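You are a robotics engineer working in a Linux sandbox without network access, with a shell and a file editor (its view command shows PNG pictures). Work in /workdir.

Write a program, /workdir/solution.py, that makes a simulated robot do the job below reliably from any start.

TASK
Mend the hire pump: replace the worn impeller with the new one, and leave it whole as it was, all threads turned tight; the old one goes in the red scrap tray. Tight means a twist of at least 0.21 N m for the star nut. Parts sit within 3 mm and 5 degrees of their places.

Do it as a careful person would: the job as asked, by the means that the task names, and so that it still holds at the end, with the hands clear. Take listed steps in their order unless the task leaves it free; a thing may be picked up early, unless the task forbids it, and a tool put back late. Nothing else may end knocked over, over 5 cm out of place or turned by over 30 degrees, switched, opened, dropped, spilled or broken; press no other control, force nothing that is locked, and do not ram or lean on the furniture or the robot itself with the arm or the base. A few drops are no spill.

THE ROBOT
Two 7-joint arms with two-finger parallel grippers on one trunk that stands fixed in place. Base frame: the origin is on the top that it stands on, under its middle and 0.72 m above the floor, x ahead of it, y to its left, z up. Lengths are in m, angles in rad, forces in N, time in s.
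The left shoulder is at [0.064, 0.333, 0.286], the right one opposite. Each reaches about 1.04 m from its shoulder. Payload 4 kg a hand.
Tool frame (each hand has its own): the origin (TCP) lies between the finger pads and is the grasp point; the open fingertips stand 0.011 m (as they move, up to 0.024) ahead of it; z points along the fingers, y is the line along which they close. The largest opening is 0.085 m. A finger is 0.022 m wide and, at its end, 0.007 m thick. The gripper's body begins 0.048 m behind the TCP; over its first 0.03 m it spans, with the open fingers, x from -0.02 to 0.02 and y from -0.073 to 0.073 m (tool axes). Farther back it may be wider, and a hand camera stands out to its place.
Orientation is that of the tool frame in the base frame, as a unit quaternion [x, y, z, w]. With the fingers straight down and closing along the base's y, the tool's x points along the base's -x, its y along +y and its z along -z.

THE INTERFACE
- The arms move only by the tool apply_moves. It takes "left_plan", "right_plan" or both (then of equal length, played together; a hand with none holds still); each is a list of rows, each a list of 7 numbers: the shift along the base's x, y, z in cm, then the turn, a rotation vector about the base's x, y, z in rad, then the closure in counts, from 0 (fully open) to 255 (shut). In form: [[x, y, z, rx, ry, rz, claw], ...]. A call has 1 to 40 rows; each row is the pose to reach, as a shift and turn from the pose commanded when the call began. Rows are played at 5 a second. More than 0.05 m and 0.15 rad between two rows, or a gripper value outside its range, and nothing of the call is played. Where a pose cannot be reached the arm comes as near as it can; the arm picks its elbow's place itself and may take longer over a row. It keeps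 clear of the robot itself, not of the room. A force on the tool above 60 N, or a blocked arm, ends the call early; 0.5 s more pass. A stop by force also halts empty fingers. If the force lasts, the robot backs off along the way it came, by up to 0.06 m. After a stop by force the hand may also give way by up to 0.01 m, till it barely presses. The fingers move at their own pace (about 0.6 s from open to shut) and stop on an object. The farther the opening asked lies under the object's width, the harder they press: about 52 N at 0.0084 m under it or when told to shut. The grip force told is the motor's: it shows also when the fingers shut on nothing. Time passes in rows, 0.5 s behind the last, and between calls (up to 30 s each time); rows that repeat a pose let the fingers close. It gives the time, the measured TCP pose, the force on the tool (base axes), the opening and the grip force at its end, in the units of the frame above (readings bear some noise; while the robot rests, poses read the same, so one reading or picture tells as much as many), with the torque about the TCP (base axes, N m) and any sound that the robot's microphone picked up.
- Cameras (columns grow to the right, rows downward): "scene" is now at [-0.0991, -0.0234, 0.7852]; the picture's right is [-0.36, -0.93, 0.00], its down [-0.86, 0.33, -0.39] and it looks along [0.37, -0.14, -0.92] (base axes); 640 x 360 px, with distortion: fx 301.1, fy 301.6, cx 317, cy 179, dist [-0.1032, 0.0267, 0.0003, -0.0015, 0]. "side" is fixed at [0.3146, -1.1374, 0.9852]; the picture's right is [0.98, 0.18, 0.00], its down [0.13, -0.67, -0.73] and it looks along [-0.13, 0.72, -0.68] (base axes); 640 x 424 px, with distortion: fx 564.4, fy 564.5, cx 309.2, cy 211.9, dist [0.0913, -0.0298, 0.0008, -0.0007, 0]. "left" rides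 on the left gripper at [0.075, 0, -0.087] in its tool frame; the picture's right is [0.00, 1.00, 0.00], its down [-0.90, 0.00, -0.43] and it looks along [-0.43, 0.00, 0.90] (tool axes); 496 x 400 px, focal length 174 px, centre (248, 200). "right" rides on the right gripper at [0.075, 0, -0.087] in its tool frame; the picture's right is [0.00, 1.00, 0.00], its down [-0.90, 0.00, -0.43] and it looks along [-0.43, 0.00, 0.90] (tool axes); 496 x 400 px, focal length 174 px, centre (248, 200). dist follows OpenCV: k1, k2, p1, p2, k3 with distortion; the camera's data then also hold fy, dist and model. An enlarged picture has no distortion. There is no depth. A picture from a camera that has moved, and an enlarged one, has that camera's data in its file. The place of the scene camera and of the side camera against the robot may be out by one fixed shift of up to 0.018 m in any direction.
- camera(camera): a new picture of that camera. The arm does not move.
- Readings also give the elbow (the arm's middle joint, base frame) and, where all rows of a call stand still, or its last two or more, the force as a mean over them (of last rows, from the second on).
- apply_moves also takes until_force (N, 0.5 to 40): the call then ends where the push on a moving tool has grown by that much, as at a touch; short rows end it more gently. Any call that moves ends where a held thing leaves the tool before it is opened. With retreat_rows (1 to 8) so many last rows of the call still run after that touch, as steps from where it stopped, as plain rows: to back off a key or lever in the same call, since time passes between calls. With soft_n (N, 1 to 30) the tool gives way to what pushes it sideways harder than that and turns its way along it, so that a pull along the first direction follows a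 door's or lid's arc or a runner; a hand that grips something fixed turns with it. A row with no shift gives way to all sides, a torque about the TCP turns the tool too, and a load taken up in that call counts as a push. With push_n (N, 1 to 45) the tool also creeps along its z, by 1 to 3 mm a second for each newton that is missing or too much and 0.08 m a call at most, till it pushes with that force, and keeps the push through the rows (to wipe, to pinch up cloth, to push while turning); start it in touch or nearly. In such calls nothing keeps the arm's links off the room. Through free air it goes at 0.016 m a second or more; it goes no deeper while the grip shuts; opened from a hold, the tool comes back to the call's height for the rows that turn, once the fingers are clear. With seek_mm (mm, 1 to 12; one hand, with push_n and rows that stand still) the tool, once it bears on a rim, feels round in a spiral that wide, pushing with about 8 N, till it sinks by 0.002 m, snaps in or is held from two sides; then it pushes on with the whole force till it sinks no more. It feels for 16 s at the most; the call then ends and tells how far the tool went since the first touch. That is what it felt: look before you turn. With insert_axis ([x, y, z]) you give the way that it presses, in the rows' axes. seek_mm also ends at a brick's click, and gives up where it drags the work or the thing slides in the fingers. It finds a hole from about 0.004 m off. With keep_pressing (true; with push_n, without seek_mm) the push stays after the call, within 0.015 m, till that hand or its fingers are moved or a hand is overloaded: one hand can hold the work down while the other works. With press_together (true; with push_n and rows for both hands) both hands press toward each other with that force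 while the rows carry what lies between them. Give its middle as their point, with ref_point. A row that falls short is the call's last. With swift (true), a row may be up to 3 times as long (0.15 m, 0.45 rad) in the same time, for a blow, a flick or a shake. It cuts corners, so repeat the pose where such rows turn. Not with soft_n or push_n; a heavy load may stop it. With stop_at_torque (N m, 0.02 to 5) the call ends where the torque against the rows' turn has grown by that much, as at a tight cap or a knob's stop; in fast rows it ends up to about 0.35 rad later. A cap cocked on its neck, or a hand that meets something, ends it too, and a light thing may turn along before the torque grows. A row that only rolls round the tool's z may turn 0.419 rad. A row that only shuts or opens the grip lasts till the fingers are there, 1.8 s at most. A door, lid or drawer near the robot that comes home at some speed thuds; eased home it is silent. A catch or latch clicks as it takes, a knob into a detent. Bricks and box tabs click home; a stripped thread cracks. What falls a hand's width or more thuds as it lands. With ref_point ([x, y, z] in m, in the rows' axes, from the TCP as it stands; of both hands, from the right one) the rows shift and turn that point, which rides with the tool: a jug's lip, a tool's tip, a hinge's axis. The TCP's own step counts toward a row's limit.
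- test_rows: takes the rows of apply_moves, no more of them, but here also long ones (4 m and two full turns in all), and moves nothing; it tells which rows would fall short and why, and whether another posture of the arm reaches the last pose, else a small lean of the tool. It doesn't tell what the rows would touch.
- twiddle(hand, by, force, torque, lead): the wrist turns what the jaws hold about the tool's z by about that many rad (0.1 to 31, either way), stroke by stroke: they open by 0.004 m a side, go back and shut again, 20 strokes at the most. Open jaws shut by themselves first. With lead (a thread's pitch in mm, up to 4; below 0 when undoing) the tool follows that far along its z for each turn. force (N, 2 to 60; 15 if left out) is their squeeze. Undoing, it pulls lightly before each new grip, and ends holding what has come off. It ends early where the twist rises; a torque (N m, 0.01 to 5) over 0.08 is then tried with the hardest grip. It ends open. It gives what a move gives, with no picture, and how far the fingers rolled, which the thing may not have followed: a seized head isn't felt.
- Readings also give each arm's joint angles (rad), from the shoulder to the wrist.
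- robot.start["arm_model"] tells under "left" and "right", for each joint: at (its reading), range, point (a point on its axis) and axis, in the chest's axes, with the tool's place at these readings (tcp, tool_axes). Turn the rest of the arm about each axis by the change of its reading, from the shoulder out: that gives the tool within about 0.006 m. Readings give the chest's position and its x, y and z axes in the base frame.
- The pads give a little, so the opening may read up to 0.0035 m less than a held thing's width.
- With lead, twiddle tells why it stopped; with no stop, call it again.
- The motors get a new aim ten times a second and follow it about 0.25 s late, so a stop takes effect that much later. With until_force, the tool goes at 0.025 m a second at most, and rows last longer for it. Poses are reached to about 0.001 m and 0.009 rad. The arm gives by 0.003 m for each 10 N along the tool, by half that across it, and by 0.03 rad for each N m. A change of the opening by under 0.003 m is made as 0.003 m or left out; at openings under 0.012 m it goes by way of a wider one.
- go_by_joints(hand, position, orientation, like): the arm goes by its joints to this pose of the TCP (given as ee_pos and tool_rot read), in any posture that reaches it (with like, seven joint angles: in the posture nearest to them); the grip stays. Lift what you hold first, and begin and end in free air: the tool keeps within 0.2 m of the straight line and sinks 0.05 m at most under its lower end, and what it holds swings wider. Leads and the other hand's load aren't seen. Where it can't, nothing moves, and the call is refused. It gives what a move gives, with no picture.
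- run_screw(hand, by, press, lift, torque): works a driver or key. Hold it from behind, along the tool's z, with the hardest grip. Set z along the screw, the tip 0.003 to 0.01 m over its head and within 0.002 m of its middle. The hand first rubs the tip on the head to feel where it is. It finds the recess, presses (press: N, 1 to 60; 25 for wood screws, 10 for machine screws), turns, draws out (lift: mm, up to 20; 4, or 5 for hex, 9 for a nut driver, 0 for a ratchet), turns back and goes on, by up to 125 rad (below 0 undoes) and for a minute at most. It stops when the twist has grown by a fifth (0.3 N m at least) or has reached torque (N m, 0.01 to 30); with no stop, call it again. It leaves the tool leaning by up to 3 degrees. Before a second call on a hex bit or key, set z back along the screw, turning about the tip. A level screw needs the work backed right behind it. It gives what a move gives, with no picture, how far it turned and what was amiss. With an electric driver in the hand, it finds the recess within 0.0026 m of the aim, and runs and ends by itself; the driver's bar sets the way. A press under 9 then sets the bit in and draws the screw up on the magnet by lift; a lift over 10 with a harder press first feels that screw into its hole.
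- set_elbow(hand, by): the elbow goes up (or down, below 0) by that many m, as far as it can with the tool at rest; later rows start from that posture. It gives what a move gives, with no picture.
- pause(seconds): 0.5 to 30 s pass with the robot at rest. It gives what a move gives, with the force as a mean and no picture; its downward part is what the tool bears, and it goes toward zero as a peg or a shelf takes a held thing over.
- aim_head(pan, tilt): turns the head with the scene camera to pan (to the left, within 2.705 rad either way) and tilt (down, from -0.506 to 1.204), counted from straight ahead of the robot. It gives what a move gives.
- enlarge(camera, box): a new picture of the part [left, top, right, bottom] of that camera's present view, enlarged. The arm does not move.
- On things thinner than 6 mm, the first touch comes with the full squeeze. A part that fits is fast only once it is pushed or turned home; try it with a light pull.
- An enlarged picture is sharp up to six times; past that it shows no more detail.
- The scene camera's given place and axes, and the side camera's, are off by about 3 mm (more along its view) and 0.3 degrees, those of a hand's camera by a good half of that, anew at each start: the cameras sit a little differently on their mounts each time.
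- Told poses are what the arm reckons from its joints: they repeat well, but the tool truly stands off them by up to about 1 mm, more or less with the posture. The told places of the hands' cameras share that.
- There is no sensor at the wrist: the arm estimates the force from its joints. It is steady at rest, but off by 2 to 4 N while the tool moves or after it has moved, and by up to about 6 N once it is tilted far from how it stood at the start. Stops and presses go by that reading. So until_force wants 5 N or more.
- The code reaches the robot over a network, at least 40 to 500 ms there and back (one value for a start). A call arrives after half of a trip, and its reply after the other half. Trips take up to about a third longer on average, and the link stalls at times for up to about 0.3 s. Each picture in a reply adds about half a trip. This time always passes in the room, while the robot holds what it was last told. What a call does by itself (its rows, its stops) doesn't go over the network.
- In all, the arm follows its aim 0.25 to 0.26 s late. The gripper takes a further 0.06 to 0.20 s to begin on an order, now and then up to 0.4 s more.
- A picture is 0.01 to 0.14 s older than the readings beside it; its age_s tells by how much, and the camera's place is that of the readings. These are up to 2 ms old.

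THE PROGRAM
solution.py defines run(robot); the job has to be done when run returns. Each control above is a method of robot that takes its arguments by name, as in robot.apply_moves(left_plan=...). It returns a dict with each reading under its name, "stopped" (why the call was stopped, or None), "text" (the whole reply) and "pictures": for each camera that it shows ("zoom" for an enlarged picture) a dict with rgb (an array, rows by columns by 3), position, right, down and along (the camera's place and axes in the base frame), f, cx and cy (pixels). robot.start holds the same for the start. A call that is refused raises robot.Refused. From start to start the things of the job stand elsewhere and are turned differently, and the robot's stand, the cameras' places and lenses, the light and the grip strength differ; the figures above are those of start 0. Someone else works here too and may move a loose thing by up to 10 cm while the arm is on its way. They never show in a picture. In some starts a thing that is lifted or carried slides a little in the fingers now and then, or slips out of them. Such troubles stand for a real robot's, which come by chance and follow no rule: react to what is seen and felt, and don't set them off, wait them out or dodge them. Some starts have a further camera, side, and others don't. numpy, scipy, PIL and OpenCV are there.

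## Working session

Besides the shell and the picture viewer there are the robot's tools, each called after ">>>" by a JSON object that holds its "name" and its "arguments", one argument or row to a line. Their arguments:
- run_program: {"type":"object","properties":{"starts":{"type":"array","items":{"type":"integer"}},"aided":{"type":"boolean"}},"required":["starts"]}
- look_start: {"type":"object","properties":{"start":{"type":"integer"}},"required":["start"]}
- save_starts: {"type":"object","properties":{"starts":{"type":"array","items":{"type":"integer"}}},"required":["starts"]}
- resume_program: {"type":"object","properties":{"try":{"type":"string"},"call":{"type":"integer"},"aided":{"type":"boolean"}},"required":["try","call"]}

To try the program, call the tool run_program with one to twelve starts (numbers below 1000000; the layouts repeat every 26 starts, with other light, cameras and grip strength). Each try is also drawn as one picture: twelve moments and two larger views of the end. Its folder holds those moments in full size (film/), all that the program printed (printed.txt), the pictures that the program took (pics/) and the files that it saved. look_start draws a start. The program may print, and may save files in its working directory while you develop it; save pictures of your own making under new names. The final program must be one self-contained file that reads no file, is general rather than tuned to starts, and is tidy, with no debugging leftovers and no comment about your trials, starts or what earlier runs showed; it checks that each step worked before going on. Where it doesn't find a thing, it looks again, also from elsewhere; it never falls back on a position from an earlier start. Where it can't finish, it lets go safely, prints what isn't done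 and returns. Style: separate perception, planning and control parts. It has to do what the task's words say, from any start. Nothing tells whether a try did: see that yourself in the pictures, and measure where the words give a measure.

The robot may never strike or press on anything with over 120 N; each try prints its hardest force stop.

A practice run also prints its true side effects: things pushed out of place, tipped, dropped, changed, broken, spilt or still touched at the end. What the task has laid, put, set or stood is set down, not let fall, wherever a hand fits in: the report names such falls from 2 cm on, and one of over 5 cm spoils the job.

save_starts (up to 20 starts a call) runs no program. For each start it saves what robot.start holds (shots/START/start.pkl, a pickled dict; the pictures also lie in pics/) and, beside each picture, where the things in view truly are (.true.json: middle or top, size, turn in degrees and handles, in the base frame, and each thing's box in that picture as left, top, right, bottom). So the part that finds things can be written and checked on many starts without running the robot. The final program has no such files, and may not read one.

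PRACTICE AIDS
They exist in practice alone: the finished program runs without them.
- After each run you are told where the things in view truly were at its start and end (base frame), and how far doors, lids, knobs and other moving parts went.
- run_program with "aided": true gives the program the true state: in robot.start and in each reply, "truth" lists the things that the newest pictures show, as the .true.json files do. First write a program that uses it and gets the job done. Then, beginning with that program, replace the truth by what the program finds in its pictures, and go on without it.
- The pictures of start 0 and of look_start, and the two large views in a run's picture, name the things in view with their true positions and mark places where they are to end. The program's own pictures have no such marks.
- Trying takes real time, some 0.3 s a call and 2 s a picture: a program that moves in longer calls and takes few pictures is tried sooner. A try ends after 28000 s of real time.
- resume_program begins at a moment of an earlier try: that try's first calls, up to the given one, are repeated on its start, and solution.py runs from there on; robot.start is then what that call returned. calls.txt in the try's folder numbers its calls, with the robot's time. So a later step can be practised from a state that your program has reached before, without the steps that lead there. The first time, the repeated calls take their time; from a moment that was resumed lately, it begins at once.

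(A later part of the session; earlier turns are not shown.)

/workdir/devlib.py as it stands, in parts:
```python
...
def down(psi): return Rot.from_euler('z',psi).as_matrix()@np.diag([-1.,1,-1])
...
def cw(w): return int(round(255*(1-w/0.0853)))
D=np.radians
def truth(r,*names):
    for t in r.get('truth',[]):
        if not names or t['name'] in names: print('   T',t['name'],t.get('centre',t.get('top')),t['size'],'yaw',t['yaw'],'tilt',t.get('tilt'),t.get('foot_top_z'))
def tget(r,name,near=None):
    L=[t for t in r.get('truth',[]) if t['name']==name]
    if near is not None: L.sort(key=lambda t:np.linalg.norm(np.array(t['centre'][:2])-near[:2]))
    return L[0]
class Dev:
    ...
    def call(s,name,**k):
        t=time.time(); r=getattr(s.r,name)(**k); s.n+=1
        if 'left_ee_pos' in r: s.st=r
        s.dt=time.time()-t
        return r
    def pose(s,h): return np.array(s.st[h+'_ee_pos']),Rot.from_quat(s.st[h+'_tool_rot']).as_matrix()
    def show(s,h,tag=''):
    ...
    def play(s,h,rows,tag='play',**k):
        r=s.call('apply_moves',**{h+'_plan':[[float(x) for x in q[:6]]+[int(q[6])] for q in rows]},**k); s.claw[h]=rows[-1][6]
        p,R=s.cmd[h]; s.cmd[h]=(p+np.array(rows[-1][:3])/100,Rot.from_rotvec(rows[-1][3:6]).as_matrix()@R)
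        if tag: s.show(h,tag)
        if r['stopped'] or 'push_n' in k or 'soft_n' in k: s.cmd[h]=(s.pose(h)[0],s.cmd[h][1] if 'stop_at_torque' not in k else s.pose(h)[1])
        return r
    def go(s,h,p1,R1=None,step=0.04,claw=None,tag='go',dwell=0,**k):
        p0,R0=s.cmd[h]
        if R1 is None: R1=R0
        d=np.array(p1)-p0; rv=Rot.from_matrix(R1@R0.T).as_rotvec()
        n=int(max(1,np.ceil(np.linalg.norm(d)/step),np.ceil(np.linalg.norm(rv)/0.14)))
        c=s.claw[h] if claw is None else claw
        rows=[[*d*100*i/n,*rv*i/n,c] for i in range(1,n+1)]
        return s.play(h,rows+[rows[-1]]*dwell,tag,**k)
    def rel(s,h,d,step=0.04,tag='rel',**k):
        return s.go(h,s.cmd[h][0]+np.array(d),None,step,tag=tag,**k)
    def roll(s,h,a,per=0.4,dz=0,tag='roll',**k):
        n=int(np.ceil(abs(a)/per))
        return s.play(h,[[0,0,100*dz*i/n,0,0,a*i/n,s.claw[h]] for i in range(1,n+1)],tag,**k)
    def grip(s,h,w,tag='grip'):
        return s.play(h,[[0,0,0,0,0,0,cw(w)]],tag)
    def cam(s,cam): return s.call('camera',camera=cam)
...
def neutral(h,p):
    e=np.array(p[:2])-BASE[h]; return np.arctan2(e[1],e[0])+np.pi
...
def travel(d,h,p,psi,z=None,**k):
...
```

View /workdir/pics/m.png

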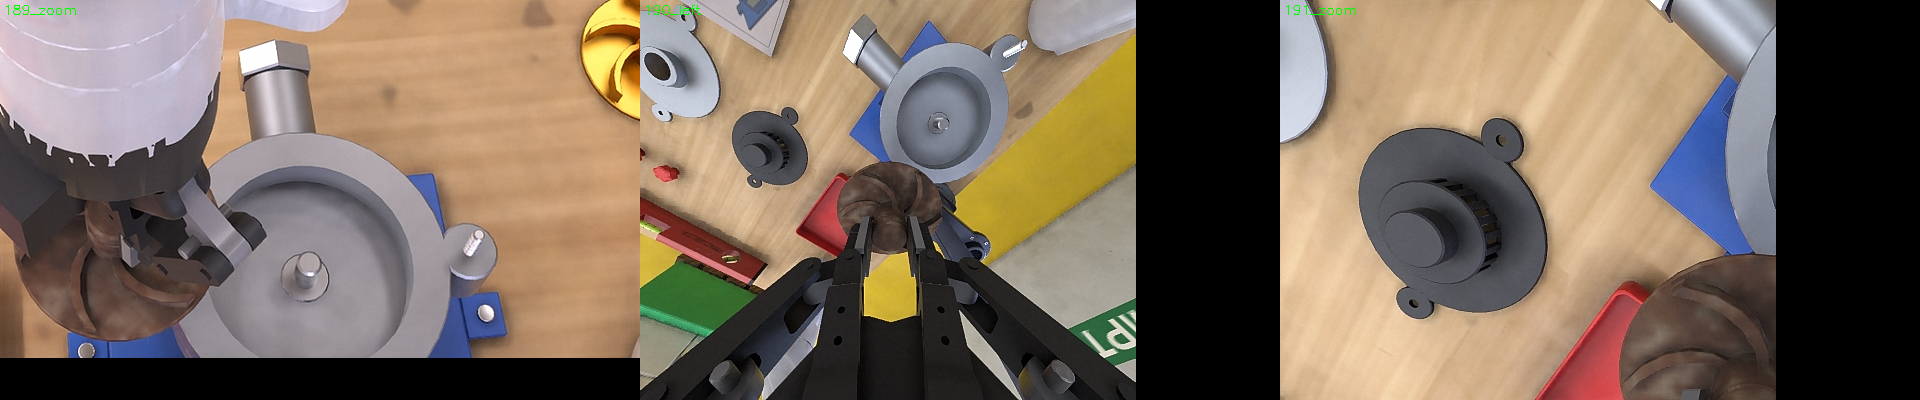

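```bash
cd /workdir; cat > solution.py <<'E'
import sys; sys.path.insert(0,'/workdir')
from devlib import *
def run(robot):
    d=Dev(robot); h='left'
    c=np.array([0.11,-0.1,0.]); u=np.array([0,-1.,0]); 
    d.cmd[h]=(d.pose(h)[0],down(D(180)))
    d.grip(h,0.04,None); d.go(h,c+[0,0,0.23],down(D(180)),tag=None)
    travel(d,h,[0.46,0.0995,0.08],D(180),claw=cw(0.07),tag=None); r=d.cam(h); truth(r,'wear plate')
    d.go(h,[0.46,0.0995,0.0308],step=0.02); d.grip(h,0.0)
    travel(d,h,c+[0,0,0.20],D(180),z=0.225); r=d.cam(h); truth(r,'wear plate')
    if d.st['left_width']<0.04: return
    for ox,oy,a in ((3,0,0),(2,0,0),(1.3,0,0),(0,2,0),(0,1.3,0),(0,0,2),(0,0,1.2),(0,0,0.7),(0,0,0)):
        o=np.array([ox,oy,0])/1000; R=down(D(180+a))
        d.go(h,c+o+[0,0,0.194],R,tag=None)
        d.go(h,c+o+[0,0,0.160],step=0.003,until_force=8,tag='touch %s'%[ox,oy,a]); r=d.cam(h); truth(r,'wear plate')
        d.go(h,c+o+[0,0,0.2],R,step=0.01,tag=None)
    for ox,oy,a in ((2.5,1,0),(1,1,1.5)):
        o=np.array([ox,oy,0])/1000; R=down(D(180+a))
        d.go(h,c+o+[0,0,0.194],R,tag=None)
        d.go(h,c+o+[0,0,0.160],step=0.003,until_force=8,tag='touch %s'%[ox,oy,a])
        d.play(h,[[0,0,0,0,0,0,255]]*3,'seek',push_n=10,seek_mm=4); r=d.cam(h); truth(r,'wear plate')
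        d.go(h,d.pose(h)[0]*[1,1,0]+[0,0,0.2],step=0.01)
E
```

```text
(no output)
```

>>> {"name": "resume_program", "arguments": {
  "try": "runs/012_start9",
  "call": 191,
  "aided": true
}}

```text
start 9: the program ran to its end; ended at 401 s after 57 calls; force stops 0; side effects: wj wear plate is still touched; picture: runs/013_start9/film.png
truly, at the start (base frame, m): wear plate middle [0.11, -0.1, 0.146], turned -90.0 degrees; strainer middle [0.11, -0.1, 0.163], turned -90.0 degrees; new impeller middle [0.257, -0.352, 0.018], turned -111.0 degrees; star nut middle [0.11, -0.022, 0.155], turned -90.0 degrees; star nut middle [0.11, -0.178, 0.155], turned -90.0 degrees; scrap top [0.1, 0.15, 0.004], turned -90.0 degrees; leaflet middle [0.462, -0.217, 0.133], turned -85.0 degrees
truly, at the end (base frame, m): wear plate middle [0.111, -0.1, 0.185], turned -90.0 degrees; strainer middle [0.29, 0.119, 0.024], turned -90.0 degrees; new impeller middle [0.257, -0.352, 0.018], turned -111.0 degrees; star nut middle [0.42, 0.28, 0.012], turned 87.0 degrees; star nut middle [0.479, 0.28, 0.012], turned 74.0 degrees; worn impeller middle [0.11, -0.1, 0.132], turned -90.0 degrees; scrap top [0.1, 0.15, 0.004], turned -90.0 degrees; red scrap tray middle [0.1, 0.15, 0.015], turned -90.0 degrees; leaflet middle [0.462, -0.217, 0.133], turned -85.0 degrees
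[0.108, -0.1, 0.169] [0.184, 0.136, 0.023] yaw -85.0 tilt 0 [0.158, 0.181]
#41 touch [0, 0, 0.7] t372.7 [110.1 -99.8 184.6] yaw-179.1 e [0.1 0.2 24.6] [0 -4 4] F [0.0 1.3 -3.5] M [-0.25 -0.11 0.24] w48.0 40 q [1.78 0.44 0.47 1.76 -0.23 1.00 -1.25] stopped in row 6 (left hand): the force on the tool changed by as much as was asked; the c  r3
   T wear plate [0.108, -0.1, 0.169] [0.184, 0.136, 0.023] yaw -85.0 tilt 0 [0.158, 0.181]
#45 touch [0, 0, 0] t376.5 [109.6 -100.5 184.6] yaw-180.0 e [-0.4 -0.5 24.6] [0 2 0] F [0.4 1.1 -2.7] M [-0.24 0.00 0.18] w48.0 40 q [1.77 0.44 0.45 1.75 -0.23 1.00 -1.23] stopped in row 6 (left hand): the force on the tool changed by as much as was asked; the c  r3
   T wear plate [0.108, -0.1, 0.169] [0.184, 0.136, 0.023] yaw -86.0 tilt 0 [0.158, 0.181]
#49 touch [2.5, 1, 0] t380.2 [112.7 -99.1 184.5] yaw-180.0 e [0.2 -0.1 24.5] [0 2 0] F [0.8 1.4 -2.8] M [-0.02 0.19 0.06] w48.0 40 q [1.76 0.44 0.45 1.76 -0.22 1.00 -1.23] stopped in row 6 (left hand): the force on the tool changed by as much as was asked; the c  r3
#50 seek t388.1 [112.9 -99.9 160.6] yaw176.7 e [0.2 -0.8 -23.9] [-2 4 -58] F [1.2 -0.4 -2.8] M [-0.15 0.22 0.11] w48.0 40 q [1.73 0.47 0.40 1.79 -0.23 0.93 -1.17] stopped in row 3 (left hand): it sank and bears again, or is held from two sides; the comm ['the left tool went since the first touch: [0.0002, -0.0007, -0.0239]'] r16
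   T wear plate [0.111, -0.1, 0.145] [0.184, 0.136, 0.023] yaw -90.0 tilt 0 [0.134, 0.157]
#52 go t389.6 [112.8 -100.3 200.0] yaw176.7 e [-0.1 -0.4 0.0] [-2 4 -58] F [0.8 -0.1 -2.7] M [0.01 0.22 -0.08] w48.0 40 q [1.74 0.41 0.41 1.73 -0.19 1.04 -1.20]   r2
#54 touch [1, 1, 1.5] t392.3 [111.1 -99.6 184.5] yaw178.1 e [0.1 -0.6 24.5] [-2 4 -60] F [0.3 -0.5 -2.7] M [0.05 0.13 0.08] w48.0 40 q [1.74 0.43 0.41 1.75 -0.21 0.99 -1.22] stopped in row 6 (left hand): the force on the tool changed by as much as was asked; the c  r3
#55 seek t399.6 [113.9 -100.0 160.5] yaw177.5 e [2.8 -0.4 -24.0] [0 0 -70] F [0.4 -0.8 -1.7] M [0.17 0.12 0.20] w48.0 40 q [1.72 0.47 0.39 1.79 -0.21 0.93 -1.19] stopped in row 3 (left hand): it sank and bears again, or is held from two sides; the comm ['the left tool went since the first touch: [0.0029, -0.0003, -0.0231]'] r15
   T wear plate [0.111, -0.1, 0.146] [0.184, 0.136, 0.023] yaw -90.0 tilt 0 [0.134, 0.157]
#57 go t401.1 [114.0 -100.3 200.5] yaw177.5 e [0.1 -0.3 0.5] [0 0 -70] F [0.9 0.2 -2.7] M [-0.06 0.25 0.08] w48.0 40 q [1.72 0.41 0.40 1.72 -0.18 1.04 -1.22]   r2
```

```bash
cd /workdir; R=$(ls -d runs/* | tail -1); echo $R; cat $R/printed.txt | sed 's/q \[[^]]*\]//; s/stopped in row.*asked; the/STOP/; s/\[0.184, 0.136, 0.023\]//' | head -n -8
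```

```text
runs/013_start9
#3 travel t332.5 [461.0 100.6 208.4] yaw-180.0 e [1.0 1.1 -21.6] [-4 4 0] F [-0.4 0.2 -0.2] M [-0.26 0.00 0.12] w70.0 0    r2
   T wear plate [0.46, 0.099, 0.012]  yaw -86.0 tilt 0 [0.0, 0.023]
#6 go t335.7 [460.5 99.2 21.4] yaw-180.0 e [0.5 -0.3 -9.4] [0 0 0] F [-6.3 3.6 26.8] M [-0.03 0.24 0.14] w69.6 11    r2
#7 grip t337.5 [462.4 99.4 26.4] yaw-179.8 e [2.4 -0.1 -4.4] [-0 -4 4] F [-5.3 5.1 33.8] M [-0.33 0.48 -0.19] w48.0 41    r4
#9 travel t343.0 [111.5 -99.4 204.0] yaw179.8 e [1.5 0.6 -21.0] [0 2 -4] F [-0.3 -0.1 -3.7] M [-0.01 -0.09 0.15] w48.0 40    r5
#10 go t343.8 [112.2 -99.9 184.5] yaw179.7 e [2.2 0.1 -15.5] [0 4 -6] F [0.7 2.8 9.0] M [-0.75 0.06 0.16] w48.0 40    r1
   T wear plate [0.11, -0.1, 0.169]  yaw -87.0 tilt 0 [0.158, 0.181]
#13 touch [3, 0, 0] t345.7 [113.4 -100.0 184.5] yaw179.7 e [0.4 0.0 24.5] [0 6 -6] F [0.5 0.0 -2.0] M [-0.12 0.05 0.26] w48.0 40  STOP c  r2
   T wear plate [0.111, -0.1, 0.169]  yaw -87.0 tilt 0 [0.158, 0.181]
#17 touch [2, 0, 0] t350.4 [112.3 -100.0 184.5] yaw-179.8 e [0.3 0.0 24.5] [-0 -4 4] F [0.7 0.0 -2.9] M [0.06 0.15 0.26] w48.0 40  STOP c  r3
   T wear plate [0.11, -0.1, 0.169]  yaw -86.0 tilt 0 [0.158, 0.181]
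#21 touch [1.3, 0, 0] t354.2 [111.3 -100.3 184.5] yaw-179.8 e [0.0 -0.3 24.5] [-0 -4 4] F [0.6 0.7 -1.1] M [-0.05 0.24 0.16] w48.0 40  STOP c  r3
   T wear plate [0.109, -0.1, 0.169]  yaw -86.0 tilt 0 [0.158, 0.181]
#25 touch [0, 2, 0] t357.9 [109.1 -97.8 184.6] yaw-179.8 e [-0.9 0.2 24.6] [-0 -4 4] F [0.4 0.2 -2.0] M [0.04 0.14 0.14] w48.0 40  STOP c  r3
   T wear plate [0.107, -0.098, 0.169]  yaw -86.0 tilt 0 [0.158, 0.181]
#29 touch [0, 1.3, 0] t361.6 [110.6 -98.5 184.5] yaw-179.8 e [0.6 0.2 24.5] [-0 -4 4] F [1.0 0.0 -3.2] M [0.11 0.14 0.02] w48.0 40  STOP c  r3
   T wear plate [0.109, -0.099, 0.169]  yaw -86.0 tilt 0 [0.158, 0.181]
#33 touch [0, 0, 2] t365.4 [110.5 -99.7 184.7] yaw-178.1 e [0.5 0.3 24.7] [0 -4 -1] F [0.8 0.1 -2.4] M [0.01 0.24 0.05] w48.0 40  STOP c  r3
   T wear plate [0.108, -0.1, 0.17]  yaw -85.0 tilt 0 [0.158, 0.181]
#37 touch [0, 0, 1.2] t369.0 [109.8 -100.0 184.6] yaw-178.6 e [-0.2 0.0 24.6] [-2 -4 3] F [-0.1 0.0 0.0] M [0.24 0.03 0.11] w48.0 40  STOP c  r3
   T wear plate [0.108, -0.1, 0.169]  yaw -85.0 tilt 0 [0.158, 0.181]
#41 touch [0, 0, 0.7] t372.7 [110.1 -99.8 184.6] yaw-179.1 e [0.1 0.2 24.6] [0 -4 4] F [0.0 1.3 -3.5] M [-0.25 -0.11 0.24] w48.0 40  STOP c  r3
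   T wear plate [0.108, -0.1, 0.169]  yaw -85.0 tilt 0 [0.158, 0.181]
#45 touch [0, 0, 0] t376.5 [109.6 -100.5 184.6] yaw-180.0 e [-0.4 -0.5 24.6] [0 2 0] F [0.4 1.1 -2.7] M [-0.24 0.00 0.18] w48.0 40  STOP c  r3
   T wear plate [0.108, -0.1, 0.169]  yaw -86.0 tilt 0 [0.158, 0.181]
```

```bash
cd /workdir; python3 - <<'E'
s=open('devlib.py').read()
s=s.replace("""        return r
    def go(""","""        elif np.linalg.norm(r[h+'_force'])<6:
            p,R=s.pose(h); pc,Rc=s.cmd[h]
            s.cmd[h]=(p if np.linalg.norm(p-pc)>0.003 else pc, R if Rot.from_matrix(R@Rc.T).magnitude()>0.015 else Rc)
        return r
    def go(""")
open('devlib.py','w').write(s)
E
cat > solution.py <<'E'
import sys; sys.path.insert(0,'/workdir')
from devlib import *
def run(robot):
    d=Dev(robot); h='left'
    c=np.array([0.11,-0.1,0.]); u=np.array([0,-1.,0]); 
    d.grip(h,0.065); d.rel(h,[0,0,0.06]); r=d.cam(h); truth(r,'wear plate')
    travel(d,h,[0.29,0.119,0.12],D(180),claw=cw(0.06),tag=None); r=d.cam(h); truth(r,'strainer'); t=tget(r,'strainer')
    d.go(h,[*t['centre'][:2],0.058],down(D(t['yaw']+270)),step=0.02); d.grip(h,0.0)
    travel(d,h,c+[0,0,0.225],D(180),z=0.25); r=d.cam(h); truth(r,'strainer')
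    if d.st['left_width']<0.03: return
    for ox,oy,a in ((2,0,0),(1.2,0,0),(-1.2,0,0),(0,1.2,0),(0,0,1.2),(0,0,0.6),(0,0,0)):
        o=np.array([ox,oy,0])/1000; R=down(D(180+a))
        d.go(h,c+o+[0,0,0.222],R,tag=None)
        d.go(h,c+o+[0,0,0.19],step=0.003,until_force=8,tag='touch %s'%[ox,oy,a]); r=d.cam(h); truth(r,'strainer')
        if (ox,oy,a)!=(0,0,0): d.go(h,c+o+[0,0,0.225],R,step=0.01,tag=None)
    if d.pose(h)[0][2]>0.2: d.play(h,[[0,0,0,0,0,0,255]]*3,'seek',push_n=10,seek_mm=4)
    d.grip(h,0.055); d.rel(h,[0,0,0.06]); r=d.cam(h); truth(r,'strainer')
    t=tget(r,'star nut',np.array([0.42,0.28])); n=c-0.078*u
    travel(d,h,[0.42,0.28,0.08],D(87+90),claw=cw(0.045),tag=None); d.go(h,[0.42,0.28,0.029],step=0.02); d.grip(h,0.02)
    travel(d,h,n+[0,0,0.2],neutral(h,n)+D(120),z=0.23); r=d.cam(h); truth(r,'star nut')
    for ox in (3,2,1.2,0):
        o=np.array([ox,0,0])/1000
        d.go(h,n+o+[0,0,0.195],tag=None)
        d.go(h,n+o+[0,0,0.17],step=0.003,until_force=6,tag='touch %s'%ox); r=d.cam(h); truth(r,'star nut')
        if ox: d.go(h,n+o+[0,0,0.198],step=0.01,tag=None)
E
```

```text
(no output)
```

>>> {"name": "resume_program", "arguments": {
  "try": "runs/013_start9",
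  "call": 246,
  "aided": true
}}

```text
start 9: the program ran to its end; ended at 486 s after 66 calls; force stops 0; side effects: wj knob is still touched; picture: runs/014_start9/film.png
truly, at the start (base frame, m): wear plate middle [0.11, -0.1, 0.146], turned -90.0 degrees; strainer middle [0.11, -0.1, 0.163], turned -90.0 degrees; new impeller middle [0.257, -0.352, 0.018], turned -111.0 degrees; star nut middle [0.11, -0.022, 0.155], turned -90.0 degrees; star nut middle [0.11, -0.178, 0.155], turned -90.0 degrees; scrap top [0.1, 0.15, 0.004], turned -90.0 degrees; leaflet middle [0.462, -0.217, 0.133], turned -85.0 degrees
truly, at the end (base frame, m): wear plate middle [0.109, -0.099, 0.146], turned -76.0 degrees; strainer middle [0.11, -0.099, 0.182], turned -84.0 degrees; new impeller middle [0.257, -0.352, 0.018], turned -111.0 degrees; star nut middle [0.111, -0.021, 0.174], turned 128.0 degrees; star nut middle [0.479, 0.28, 0.012], turned 74.0 degrees; worn impeller middle [0.11, -0.1, 0.132], turned -90.0 degrees; scrap top [0.1, 0.15, 0.004], turned -90.0 degrees; red scrap tray middle [0.1, 0.15, 0.015], turned -90.0 degrees; leaflet middle [0.462, -0.217, 0.133], turned -85.0 degrees
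 -0.8] [4 -0 0] F [1.7 -0.2 0.9] M [0.16 0.40 0.22] w45.6 0 q [0.50 0.66 0.50 2.15 -0.66 0.49 0.56]   r1
#47 grip t467.5 [420.3 279.4 28.5] yaw176.9 e [0.3 -0.6 -0.5] [-2 0 -2] F [0.8 -0.6 -0.2] M [0.20 0.21 0.21] w30.0 37 q [0.49 0.66 0.49 2.15 -0.66 0.49 0.57]   r1
#49 travel t473.1 [111.5 -22.5 229.6] yaw-142.3 e [1.5 -0.5 -0.4] [-2 6 -7] F [0.5 -1.7 0.2] M [0.37 0.17 0.18] w30.0 37 q [1.82 0.21 0.48 1.91 -0.12 1.05 -1.94]   r6
#50 go t474.6 [110.4 -23.2 199.5] yaw-142.3 e [0.4 -1.2 -0.5] [-2 6 -7] F [0.8 0.0 0.2] M [-0.01 0.22 0.17] w30.0 37 q [1.80 0.26 0.47 1.97 -0.14 0.95 -1.92]   r2
   T star nut [0.111, -0.023, 0.183] [0.03, 0.03, 0.024] yaw 127.0 tilt 0 [0.171, 0.195]
   T star nut [0.479, 0.28, 0.012] [0.03, 0.03, 0.024] yaw 74.0 tilt 0 [0.0, 0.024]
#53 touch 3 t476.9 [113.8 -23.3 190.6] yaw-142.2 e [0.8 -1.3 20.6] [-2 6 -5] F [0.7 -0.1 1.4] M [0.05 0.13 0.22] w30.0 37 q [1.78 0.27 0.46 1.98 -0.16 0.92 -1.90] stopped in row 4 (left hand): the force on the tool changed by as much as was asked; the c  r2
   T star nut [0.114, -0.023, 0.174] [0.03, 0.03, 0.024] yaw 127.0 tilt 0 [0.162, 0.186]
   T star nut [0.479, 0.28, 0.012] [0.03, 0.03, 0.024] yaw 74.0 tilt 0 [0.0, 0.024]
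#57 touch 2 t480.0 [111.2 -22.0 190.6] yaw-142.2 e [-0.8 0.0 20.6] [-1 -3 -5] F [0.5 -0.3 0.4] M [0.07 0.06 0.36] w30.0 37 q [1.80 0.27 0.46 1.99 -0.14 0.92 -1.92] stopped in row 4 (left hand): the force on the tool changed by as much as was asked; the c  r2
   T star nut [0.111, -0.022, 0.174] [0.03, 0.03, 0.024] yaw 128.0 tilt 0 [0.162, 0.186]
   T star nut [0.479, 0.28, 0.012] [0.03, 0.03, 0.024] yaw 74.0 tilt 0 [0.0, 0.024]
#61 touch 1.2 t483.1 [110.9 -22.2 190.6] yaw-142.2 e [-0.3 -0.2 20.6] [-1 -3 -5] F [0.4 0.8 0.9] M [-0.15 0.04 0.29] w30.0 37 q [1.79 0.27 0.45 1.99 -0.14 0.92 -1.93] stopped in row 4 (left hand): the force on the tool changed by as much as was asked; the c  r2
   T star nut [0.111, -0.022, 0.174] [0.03, 0.03, 0.024] yaw 128.0 tilt 0 [0.162, 0.186]
   T star nut [0.479, 0.28, 0.012] [0.03, 0.03, 0.024] yaw 74.0 tilt 0 [0.0, 0.024]
#65 touch 0 t486.3 [111.0 -21.8 190.3] yaw-142.2 e [1.0 0.2 20.3] [-1 -3 -5] F [0.7 -0.3 0.3] M [0.08 0.12 0.20] w30.0 37 q [1.79 0.27 0.45 1.99 -0.14 0.92 -1.93] stopped in row 4 (left hand): the force on the tool changed by as much as was asked; the c  r2
   T star nut [0.111, -0.021, 0.174] [0.03, 0.03, 0.024] yaw 128.0 tilt 0 [0.162, 0.186]
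   T star nut [0.479, 0.28, 0.012] [0.03, 0.03, 0.024] yaw 74.0 tilt 0 [0.0, 0.024]
```

```bash
cd /workdir; R=$(ls -d runs/* | tail -1); echo $R; tail -1 $R/calls.txt; cat $R/printed.txt | sed 's/q \[[^]]*\]//; s/stopped in row.*asked; the/STOP/; s/\[0.184, 0.136, 0.0..\]//' | head -n -10
```

```text
runs/014_start9
312 486.4 s camera
#1 grip t403.7 [110.9 -99.0 160.6] yaw-178.5 e [0.0 -0.1 0.0] [0 0 0] F [0.4 0.4 0.0] M [-0.11 0.04 0.21] w65.2 0    r2
#2 rel t404.7 [111.2 -99.1 221.1] yaw-178.5 e [0.3 -0.2 0.5] [-2 -0 -0] F [1.1 -1.7 -0.9] M [0.34 0.18 -0.02] w65.2 0    r1
   T wear plate [0.109, -0.099, 0.146]  yaw -76.0 tilt 0 [0.134, 0.157]
#4 travel t406.8 [290.7 120.1 220.9] yaw-179.9 e [0.7 1.1 0.3] [-4 2 2] F [0.8 -0.5 0.9] M [0.17 0.09 0.04] w60.4 0    r2
   T strainer [0.29, 0.119, 0.024]  yaw -90.0 tilt 0 [0.0, 0.048]
#7 go t409.6 [289.8 119.0 58.1] yaw179.8 e [-0.2 0.0 0.1] [2 -2 -4] F [1.4 -0.5 -0.5] M [0.08 0.28 0.25] w60.4 0    r1
#8 grip t411.3 [289.7 118.9 58.5] yaw179.7 e [-0.3 -0.1 0.5] [2 -4 -6] F [0.2 0.0 1.0] M [-0.01 0.10 0.19] w38.0 41    r2
#10 travel t415.6 [110.9 -100.3 250.4] yaw179.8 e [0.9 -0.3 0.4] [2 -2 -4] F [0.9 1.3 -2.0] M [-0.11 0.19 0.09] w37.6 40    r3
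#11 go t416.4 [111.0 -99.7 225.8] yaw179.7 e [1.0 0.3 0.8] [2 -2 -6] F [0.7 0.7 -1.2] M [-0.02 0.02 0.14] w37.6 40    r1
   T strainer [0.111, -0.1, 0.191]  yaw -85.0 tilt 0 [0.166, 0.215]
#14 touch [2, 0, 0] t418.9 [112.8 -100.4 217.1] yaw179.7 e [0.8 -0.4 27.1] [-0 -2 -6] F [-0.1 1.2 0.9] M [-0.08 0.10 0.16] w37.6 40  STOP c  r2
   T strainer [0.113, -0.101, 0.182]  yaw -85.0 tilt 0 [0.158, 0.206]
#18 touch [1.2, 0, 0] t422.0 [111.1 -99.7 217.1] yaw179.7 e [-0.1 0.3 27.1] [-0 -2 -6] F [0.0 0.5 0.3] M [-0.05 0.01 0.15] w37.6 40  STOP c  r2
   T strainer [0.111, -0.1, 0.182]  yaw -85.0 tilt 0 [0.158, 0.206]
#22 touch [-1.2, 0, 0] t426.1 [108.1 -100.6 216.7] yaw179.7 e [-0.7 -0.6 26.7] [-0 -2 -6] F [0.0 0.2 -0.9] M [0.02 0.03 0.19] w37.6 40  STOP c  r2
   T strainer [0.108, -0.101, 0.182]  yaw -85.0 tilt 0 [0.158, 0.206]
#26 touch [0, 1.2, 0] t429.4 [110.2 -98.9 216.7] yaw179.8 e [0.2 -0.1 26.7] [2 -2 -4] F [1.6 0.6 -1.0] M [-0.06 0.20 0.24] w37.6 40  STOP c  r2
   T strainer [0.11, -0.099, 0.182]  yaw -85.0 tilt 0 [0.158, 0.206]
#30 touch [0, 0, 1.2] t432.6 [110.0 -100.2 216.9] yaw-178.9 e [0.0 -0.2 26.9] [0 -2 -1] F [1.3 0.6 -0.1] M [-0.06 0.20 0.19] w37.6 40  STOP c  r2
   T strainer [0.11, -0.1, 0.182]  yaw -84.0 tilt 0 [0.158, 0.206]
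#34 touch [0, 0, 0.6] t435.9 [110.1 -99.6 216.7] yaw-179.4 e [0.1 0.4 26.7] [0 -2 -0] F [0.6 0.9 0.5] M [0.09 0.06 0.11] w37.6 40  STOP c  r2
   T strainer [0.11, -0.1, 0.182]  yaw -84.0 tilt 0 [0.158, 0.206]
#38 touch [0, 0, 0] t439.2 [109.9 -100.4 216.8] yaw-179.9 e [-0.1 -0.4 26.8] [-0 -2 2] F [-0.1 1.6 -0.7] M [-0.04 0.08 0.10] w37.6 40  STOP c  r2
   T strainer [0.11, -0.101, 0.182]  yaw -85.0 tilt 0 [0.158, 0.206]
#40 seek t456.5 [110.0 -98.5 215.4] yaw179.8 e [0.1 1.9 -1.4] [-6 0 -4] F [-0.4 -0.4 3.6] M [-0.25 0.08 0.06] w37.6 40   ['the left tool went since the first touch: [-0.0001, 0.0019, -0.0013]'] r27
#41 grip t458.2 [110.2 -98.3 215.4] yaw179.9 e [0.2 0.2 0.0] [-6 0 -2] F [1.4 0.1 -1.0] M [0.17 0.25 0.18] w54.4 0    r2
#42 rel t459.1 [109.8 -96.9 272.4] yaw179.9 e [-0.2 1.6 -3.0] [-2 0 -2] F [0.3 -0.4 -0.6] M [0.23 0.03 0.18] w54.4 0    r1
   T strainer [0.11, -0.099, 0.182]  yaw -84.0 tilt 0 [0.158, 0.206]
#44 travel t462.8 [419.7 278.6 271.9] yaw176.9 e [-0.3 -1.4 -0.5] [4 -2 -2] F [0.6 0.8 0.2] M [0.05 0.15 0.07] w45.6 0    r3
#46 go t466.3 [419.8 279.8 28.2] yaw177.0 e [-0.2 -0.2 -0.8] [4 -0 0] F [1.7 -0.2 0.9] M [0.16 0.40 0.22] w45.6 0    r1
#47 grip t467.5 [420.3 279.4 28.5] yaw176.9 e [0.3 -0.6 -0.5] [-2 0 -2] F [0.8 -0.6 -0.2] M [0.20 0.21 0.21] w30.0 37    r1
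#49 travel t473.1 [111.5 -22.5 229.6] yaw-142.3 e [1.5 -0.5 -0.4] [-2 6 -7] F [0.5 -1.7 0.2] M [0.37 0.17 0.18] w30.0 37    r6
#50 go t474.6 [110.4 -23.2 199.5] yaw-142.3 e [0.4 -1.2 -0.5] [-2 6 -7] F [0.8 0.0 0.2] M [-0.01 0.22 0.17] w30.0 37    r2
   T star nut [0.111, -0.023, 0.183] [0.03, 0.03, 0.024] yaw 127.0 tilt 0 [0.171, 0.195]
   T star nut [0.479, 0.28, 0.012] [0.03, 0.03, 0.024] yaw 74.0 tilt 0 [0.0, 0.024]
#53 touch 3 t476.9 [113.8 -23.3 190.6] yaw-142.2 e [0.8 -1.3 20.6] [-2 6 -5] F [0.7 -0.1 1.4] M [0.05 0.13 0.22] w30.0 37  STOP c  r2
   T star nut [0.114, -0.023, 0.174] [0.03, 0.03, 0.024] yaw 127.0 tilt 0 [0.162, 0.186]
```

```bash
cd /workdir; cat > solution.py <<'E'
import sys; sys.path.insert(0,'/workdir')
from devlib import *
def run(robot):
    d=Dev(robot); h='left'
    n=np.array([0.3268,0.0832,0]); d.claw[h]=cw(0.02)
    def T():
        r=d.cam(h); t=tget(r,'star nut',n); print('   T',t['centre'],t['yaw'],t['tilt'],t['foot_top_z'])
    d.go(h,n+[0,0,0.2],down(D(-75))); T()
    for ox in (3,2,1.4,0.8,0):
        o=np.array([ox,0,0])/1000
        d.go(h,n+o+[0,0,0.193],down(D(-75)),tag=None)
        d.go(h,n+o+[0,0,0.17],step=0.003,until_force=6,tag='touch %s'%ox); T()
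        if ox: d.go(h,n+o+[0,0,0.198],step=0.01,tag=None)
    d.rel(h,[0,0,-0.002],tag='press')
    A=D(240)
    for k in range(14):
        r=d.roll(h,-A,dz=-0.001*A/6.283,per=0.4 if k<7 else 0.2,stop_at_torque=0.15); T()
        if r['stopped']: break
        if k==0:
            d.rel(h,[0,0,0.005],step=0.002,tag='pull'); d.rel(h,[0,0,-0.003],tag=None)
        d.grip(h,0.042,None); d.roll(h,A,tag=None); d.grip(h,0.02,'grip' if k>6 else None)
    d.play(h,[[0,0,0,0,0,0,255]]*3,'hard')
    for k in range(10):
        d.roll(h,-0.05,per=0.05); T()
        if d.st['left_moment'][2]>0.6: break
    d.grip(h,0.042)
E
```

```text
(no output)
```

>>> {"name": "resume_program", "arguments": {
  "try": "runs/007_start3",
  "call": 44,
  "aided": true
}}

```text
start 3: the program ran to its end; ended at 153 s after 63 calls; force stops 0; side effects: none; picture: runs/015_start3/film.png
truly, at the start (base frame, m): wear plate middle [0.382, 0.028, 0.146], turned 135.0 degrees; strainer middle [0.382, 0.028, 0.163], turned 135.0 degrees; new impeller middle [0.204, 0.199, 0.018], turned 94.0 degrees; star nut middle [0.437, -0.027, 0.155], turned 135.0 degrees; star nut middle [0.327, 0.083, 0.155], turned 135.0 degrees; scrap top [0.566, -0.141, 0.004], turned 135.0 degrees; leaflet middle [0.261, -0.219, 0.133], turned 139.0 degrees; red scrap tray middle [0.566, -0.141, 0.015], turned 135.0 degrees
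truly, at the end (base frame, m): wear plate middle [0.382, 0.028, 0.146], turned 135.0 degrees; strainer middle [0.382, 0.028, 0.163], turned 135.0 degrees; new impeller middle [0.204, 0.199, 0.018], turned 94.0 degrees; star nut middle [0.437, -0.027, 0.155], turned 135.0 degrees; star nut middle [0.062, 0.016, 0.015], turned 42.0 degrees; scrap top [0.566, -0.141, 0.004], turned 135.0 degrees; leaflet middle [0.261, -0.219, 0.133], turned 139.0 degrees; red scrap tray middle [0.566, -0.141, 0.015], turned 135.0 degrees
7, 0.155] 135.0 0 [0.143, 0.167]
#42 hard t143.8 [326.1 84.3 182.8] yaw-93.3 e [0.2 0.2 -0.2] [0 0 1] F [-1.4 0.1 0.6] M [-0.03 -0.15 -0.15] w0.0 33 q [1.70 0.70 1.52 1.99 -0.76 1.23 -1.39]   r2
#43 roll t144.5 [326.2 84.4 182.8] yaw-95.8 e [0.3 0.3 -0.2] [-0 -0 7] F [-0.7 0.2 1.1] M [0.01 -0.07 -0.16] w0.0 32 q [1.70 0.69 1.51 1.99 -0.75 1.22 -1.36]   r1
   T [0.437, -0.027, 0.155] 135.0 0 [0.143, 0.167]
#45 roll t145.4 [326.1 84.4 182.8] yaw-98.8 e [0.2 0.3 -0.2] [1 1 6] F [-1.3 -1.9 -0.6] M [0.32 -0.23 -0.14] w0.0 33 q [1.70 0.68 1.50 1.99 -0.74 1.21 -1.32]   r1
   T [0.437, -0.027, 0.155] 135.0 0 [0.143, 0.167]
#47 roll t146.2 [326.2 84.1 183.4] yaw-101.9 e [0.3 0.0 0.4] [2 -1 1] F [0.1 -0.4 -0.3] M [0.06 0.01 -0.12] w0.0 33 q [1.70 0.67 1.49 1.99 -0.73 1.20 -1.28]   r1
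   T [0.437, -0.027, 0.155] 135.0 0 [0.143, 0.167]
#49 roll t147.0 [326.4 84.5 182.8] yaw-104.5 e [0.5 0.4 -0.2] [2 -1 6] F [-0.2 0.1 0.3] M [-0.09 -0.01 -0.10] w0.0 33 q [1.69 0.66 1.47 1.99 -0.72 1.19 -1.24]   r1
   T [0.437, -0.027, 0.155] 135.0 0 [0.143, 0.167]
#51 roll t147.8 [326.2 84.5 182.8] yaw-107.4 e [0.3 0.4 -0.2] [2 -1 6] F [-1.1 0.0 0.7] M [0.03 -0.21 -0.17] w0.0 33 q [1.69 0.65 1.46 1.99 -0.71 1.18 -1.21]   r1
   T [0.437, -0.027, 0.155] 135.0 0 [0.143, 0.167]
#53 roll t148.7 [326.3 84.5 183.4] yaw-110.2 e [0.4 0.4 0.4] [2 -1 7] F [-2.1 -1.2 -0.2] M [0.16 -0.19 -0.01] w0.0 33 q [1.69 0.64 1.45 1.99 -0.70 1.17 -1.17]   r1
   T [0.437, -0.027, 0.155] 135.0 0 [0.143, 0.167]
#55 roll t149.5 [326.3 84.6 183.0] yaw-113.1 e [0.4 0.5 0.0] [1 -1 6] F [-2.5 -0.5 0.6] M [0.13 -0.35 -0.12] w0.0 32 q [1.68 0.63 1.43 1.99 -0.69 1.16 -1.13]   r1
   T [0.437, -0.027, 0.155] 135.0 0 [0.143, 0.167]
#57 roll t150.3 [326.1 84.6 183.0] yaw-115.9 e [0.2 0.5 0.0] [3 0 7] F [-2.6 -0.4 0.5] M [0.11 -0.31 -0.15] w0.0 33 q [1.68 0.62 1.42 1.99 -0.68 1.16 -1.09]   r1
   T [0.437, -0.027, 0.155] 135.0 0 [0.143, 0.167]
#59 roll t151.1 [326.0 84.5 182.9] yaw-118.9 e [0.1 0.4 -0.1] [3 -0 5] F [-0.8 -2.1 0.8] M [0.24 -0.18 0.01] w0.0 33 q [1.68 0.61 1.41 1.99 -0.67 1.15 -1.05]   r1
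   T [0.437, -0.027, 0.155] 135.0 0 [0.143, 0.167]
#61 roll t151.9 [326.2 84.4 182.8] yaw-121.8 e [0.3 0.3 -0.2] [3 -2 4] F [-0.2 -0.9 0.2] M [0.17 -0.07 -0.02] w0.0 33 q [1.67 0.60 1.39 1.99 -0.65 1.14 -1.02]   r1
   T [0.437, -0.027, 0.155] 135.0 0 [0.143, 0.167]
#63 grip t153.2 [326.1 84.4 182.8] yaw-121.8 e [0.2 0.3 -0.2] [3 -2 4] F [-0.2 -0.9 0.2] M [0.17 -0.07 -0.03] w42.5 0 q [1.67 0.60 1.39 1.99 -0.65 1.14 -1.02]   r1
```

```bash
cd /workdir; R=$(ls -d runs/* | tail -1); echo $R; tail -1 $R/calls.txt; cat $R/printed.txt | sed 's/q \[[^]]*\]//; s/stopped in row.*asked; the/STOP/; s/\[0.184, 0.136, 0.0..\]//' | head -n -16
```

```text
runs/015_start3
107 153.2 s apply_moves
#1 go t93.5 [327.4 83.1 199.5] yaw-75.0 e [0.6 -0.1 -0.5] [1 -6 -1] F [-1.6 -0.1 -0.5] M [0.01 -0.21 -0.05] w30.1 36    r1
   T [0.327, 0.085, 0.182] 17.0 0 [0.17, 0.194]
#4 touch 3 t95.8 [330.0 82.9 187.1] yaw-75.0 e [0.2 -0.3 17.1] [1 -6 -1] F [-0.3 -1.3 -0.7] M [0.22 -0.08 0.06] w30.1 37  STOP c  r2
   T [0.33, 0.084, 0.17] 17.0 0 [0.158, 0.182]
#8 touch 2 t98.9 [328.9 83.0 186.9] yaw-75.0 e [0.1 -0.2 16.9] [1 -6 -1] F [-1.0 -0.7 0.9] M [0.24 -0.04 -0.03] w30.1 37  STOP c  r2
   T [0.328, 0.084, 0.17] 17.0 0 [0.158, 0.182]
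#12 touch 1.4 t102.7 [327.2 82.1 178.3] yaw-75.0 e [-1.0 -1.1 8.3] [-1 -4 -1] F [-1.2 -1.6 0.4] M [0.11 0.01 -0.07] w30.1 37  STOP c  r3
   T [0.327, 0.083, 0.161] 17.0 0 [0.149, 0.173]
#16 touch 0.8 t105.8 [329.0 84.6 187.1] yaw-75.0 e [1.4 1.4 17.1] [1 -6 -1] F [-0.1 0.1 0.3] M [-0.05 0.00 -0.05] w30.1 36  STOP c  r2
   T [0.329, 0.086, 0.17] 17.0 0 [0.158, 0.182]
#20 touch 0 t109.2 [326.6 83.2 186.9] yaw-75.0 e [-0.2 0.0 16.9] [1 -6 -1] F [0.2 -1.8 -1.3] M [0.18 -0.01 -0.08] w30.1 37  STOP c  r2
   T [0.326, 0.085, 0.17] 17.0 0 [0.158, 0.182]
#22 press t110.0 [326.4 82.4 185.6] yaw-75.0 e [-0.2 -0.8 0.7] [-2 -9 -1] F [0.9 -0.7 -1.4] M [-0.01 0.05 -0.03] w30.1 37    r1
#23 roll t113.5 [327.4 82.7 186.7] yaw44.9 e [0.8 -0.5 2.5] [-2 -5 -1] F [-1.1 -1.3 4.1] M [0.36 -0.20 -0.13] w30.1 36    r6
   T [0.326, 0.081, 0.17] 137.0 1 [0.158, 0.182]
#25 pull t114.7 [326.5 82.5 189.5] yaw45.1 e [-0.1 -0.7 0.3] [-2 -1 2] F [-1.3 0.6 -0.9] M [-0.06 -0.23 -0.17] w30.1 37    r2
#30 roll t125.7 [326.2 82.9 185.3] yaw45.0 e [-0.4 -0.3 -0.3] [4 -0 0] F [-0.5 -0.8 1.0] M [0.02 -0.09 -0.06] w19.5 0    r4
   T [0.437, -0.027, 0.155] 135.0 0 [0.143, 0.167]
#35 roll t135.4 [327.1 82.8 185.0] yaw45.2 e [0.5 -0.4 0.1] [-3 -3 3] F [-1.8 -0.2 -0.5] M [0.03 -0.18 -0.19] w19.5 0    r4
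   T [0.437, -0.027, 0.155] 135.0 0 [0.143, 0.167]
#40 roll t142.2 [325.9 84.1 183.0] yaw-93.4 e [-0.7 0.9 -1.2] [-11 -2 -2416] F [-0.9 -0.7 0.0] M [0.08 -0.10 -0.16] w19.5 0  STOP commanded pose is n  r1
   T [0.437, -0.027, 0.155] 135.0 0 [0.143, 0.167]
#42 hard t143.8 [326.1 84.3 182.8] yaw-93.3 e [0.2 0.2 -0.2] [0 0 1] F [-1.4 0.1 0.6] M [-0.03 -0.15 -0.15] w0.0 33    r2
#43 roll t144.5 [326.2 84.4 182.8] yaw-95.8 e [0.3 0.3 -0.2] [-0 -0 7] F [-0.7 0.2 1.1] M [0.01 -0.07 -0.16] w0.0 32    r1
   T [0.437, -0.027, 0.155] 135.0 0 [0.143, 0.167]
#45 roll t145.4 [326.1 84.4 182.8] yaw-98.8 e [0.2 0.3 -0.2] [1 1 6] F [-1.3 -1.9 -0.6] M [0.32 -0.23 -0.14] w0.0 33    r1
   T [0.437, -0.027, 0.155] 135.0 0 [0.143, 0.167]
#47 roll t146.2 [326.2 84.1 183.4] yaw-101.9 e [0.3 0.0 0.4] [2 -1 1] F [0.1 -0.4 -0.3] M [0.06 0.01 -0.12] w0.0 33    r1
```

```bash
cd /workdir; cat > solution.py <<'E'
import sys; sys.path.insert(0,'/workdir')
from devlib import *
def run(robot):
    d=Dev(robot); h='left'
    n=np.array([0.3268,0.0832,0]); d.claw[h]=cw(0.02)
    def T():
        r=d.cam(h); t=tget(r,'star nut',n); print('   T',t['centre'],t['yaw'],t['tilt'],t['foot_top_z'])
    d.go(h,n+[0,0,0.2],down(D(-75))); T()
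    d.go(h,n+[0.001,0.001,0.193],down(D(-75)),tag=None)
    d.go(h,n+[0.001,0.001,0.17],step=0.003,until_force=6,tag='touch'); T()
    d.play(h,[[0,0,0,0,0,0,cw(0.02)]]*2,'seek',push_n=8,seek_mm=4); T()
    if d.pose(h)[0][2]>0.181: return
    d.rel(h,[0,0,-0.002],tag='press')
    A=D(240)
    for k in range(8):
        r=d.roll(h,-A,dz=-0.001*A/6.283,per=0.4); T()
        if k==0:
            z0=d.pose(h)[0][2]
            d.rel(h,[0,0,0.006],step=0.002,tag='pull'); 
            if d.pose(h)[0][2]>z0+0.002: return
            d.rel(h,[0,0,-0.004],tag=None)
        d.grip(h,0.042,None); d.roll(h,A,tag=None); d.grip(h,0.02,'grip' if k>6 else None)
    for k in range(16):
        d.roll(h,-0.3,per=0.1); T()
        if d.st['left_moment'][2]>0.2: break
    for k in range(8):
        d.roll(h,-0.05,per=0.05); T()
        if d.st['left_moment'][2]>0.6: break
    d.grip(h,0.042)
E
```

```text
(no output)
```

>>> {"name": "resume_program", "arguments": {
  "try": "runs/007_start3",
  "call": 44,
  "aided": true
}}

```text
start 3: the program ran to its end; ended at 209 s after 97 calls; force stops 0; side effects: none; picture: runs/016_start3/film.png
truly, at the start (base frame, m): wear plate middle [0.382, 0.028, 0.146], turned 135.0 degrees; strainer middle [0.382, 0.028, 0.163], turned 135.0 degrees; new impeller middle [0.204, 0.199, 0.018], turned 94.0 degrees; star nut middle [0.437, -0.027, 0.155], turned 135.0 degrees; star nut middle [0.327, 0.083, 0.155], turned 135.0 degrees; scrap top [0.566, -0.141, 0.004], turned 135.0 degrees; leaflet middle [0.261, -0.219, 0.133], turned 139.0 degrees; red scrap tray middle [0.566, -0.141, 0.015], turned 135.0 degrees
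truly, at the end (base frame, m): wear plate middle [0.382, 0.028, 0.146], turned 135.0 degrees; strainer middle [0.382, 0.028, 0.163], turned 135.0 degrees; new impeller middle [0.204, 0.199, 0.018], turned 94.0 degrees; star nut middle [0.437, -0.027, 0.155], turned 135.0 degrees; star nut middle [0.327, 0.083, 0.155], turned -11.0 degrees; scrap top [0.566, -0.141, 0.004], turned 135.0 degrees; leaflet middle [0.261, -0.219, 0.133], turned 139.0 degrees; red scrap tray middle [0.566, -0.141, 0.015], turned 135.0 degrees
.143, 0.167]
#75 roll t198.9 [327.7 84.6 172.0] yaw61.6 e [1.3 0.0 -0.4] [-1 2 2] F [0.1 1.5 -0.8] M [0.51 -0.01 0.03] w30.1 37 q [1.28 0.35 0.69 1.99 -0.28 0.90 1.63]   r4
   T [0.327, 0.083, 0.155] 30.0 0 [0.143, 0.167]
#77 roll t200.2 [327.8 84.4 172.0] yaw44.5 e [1.4 -0.2 -0.4] [-1 -3 4] F [-1.6 2.9 -0.5] M [0.30 0.00 0.06] w30.1 37 q [1.22 0.34 0.61 1.99 -0.23 0.89 1.87]   r4
   T [0.327, 0.083, 0.155] 13.0 0 [0.143, 0.167]
#79 roll t201.4 [327.9 84.2 172.0] yaw27.8 e [1.5 -0.4 -0.4] [-3 -2 11] F [-2.0 3.6 -1.1] M [-0.13 -0.45 0.23] w30.1 37 q [1.18 0.33 0.56 2.00 -0.21 0.88 2.15]   r3
   T [0.327, 0.083, 0.155] -3.0 0 [0.143, 0.167]
#81 roll t202.2 [327.5 84.1 172.2] yaw24.7 e [1.1 -0.5 -0.2] [-2 -4 8] F [-0.7 3.5 0.1] M [0.16 0.07 0.32] w30.1 37 q [1.17 0.33 0.54 1.99 -0.20 0.88 2.19]   r3
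   T [0.327, 0.083, 0.155] -5.0 0 [0.143, 0.167]
#83 roll t203.0 [327.0 83.8 172.2] yaw21.9 e [0.6 -0.8 -0.2] [-0 -3 9] F [-1.8 2.3 -1.1] M [-0.02 -0.32 0.25] w30.1 37 q [1.16 0.32 0.53 1.99 -0.20 0.88 2.23]   r2
   T [0.327, 0.083, 0.155] -5.0 0 [0.143, 0.167]
#85 roll t203.8 [326.7 83.5 172.2] yaw19.0 e [0.3 -1.1 -0.2] [-5 1 8] F [-2.8 2.0 -1.0] M [0.15 -0.11 0.16] w29.5 37 q [1.15 0.32 0.51 2.00 -0.20 0.87 2.28]   r3
   T [0.327, 0.083, 0.155] -5.0 0 [0.143, 0.167]
#87 roll t204.7 [326.5 83.4 172.2] yaw16.2 e [0.1 -1.2 -0.2] [-1 5 10] F [-4.4 2.4 -0.8] M [0.08 -0.23 0.18] w29.5 35 q [1.14 0.32 0.50 1.99 -0.19 0.88 2.32]   r2
   T [0.327, 0.083, 0.155] -5.0 0 [0.143, 0.167]
#89 roll t205.5 [326.3 83.4 172.2] yaw13.1 e [-0.1 -1.2 -0.2] [1 2 5] F [-3.0 1.6 -0.9] M [0.10 -0.11 0.16] w29.1 35 q [1.13 0.32 0.48 1.99 -0.18 0.87 2.36]   r2
   T [0.327, 0.083, 0.155] -6.0 0 [0.143, 0.167]
#91 roll t206.4 [326.4 83.5 172.3] yaw10.6 e [0.0 -1.1 -0.1] [-3 4 11] F [-4.5 2.0 -0.8] M [0.19 -0.27 0.44] w29.1 34 q [1.11 0.32 0.47 1.99 -0.18 0.87 2.40]   r3
   T [0.327, 0.083, 0.155] -7.0 0 [0.143, 0.167]
#93 roll t207.2 [326.4 83.6 172.3] yaw8.0 e [0.0 -1.0 -0.1] [-2 4 17] F [-3.7 1.3 0.0] M [0.41 -0.12 0.41] w29.1 34 q [1.10 0.32 0.45 1.99 -0.17 0.87 2.44]   r3
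   T [0.327, 0.083, 0.155] -9.0 0 [0.143, 0.167]
#95 roll t208.1 [326.4 83.6 172.3] yaw4.9 e [0.0 -1.0 -0.1] [-0 2 -4] F [-3.8 2.5 1.2] M [0.17 -0.06 0.45] w28.8 34 q [1.09 0.32 0.44 1.99 -0.17 0.87 2.49]   r3
   T [0.327, 0.083, 0.155] -11.0 0 [0.143, 0.167]
#97 grip t209.1 [327.4 82.0 172.5] yaw4.2 e [1.0 -2.6 0.1] [0 -6 -16] F [-1.4 -2.0 -0.2] M [0.23 -0.26 -0.15] w41.8 0 q [1.10 0.31 0.44 1.99 -0.16 0.87 2.49]   r2
```

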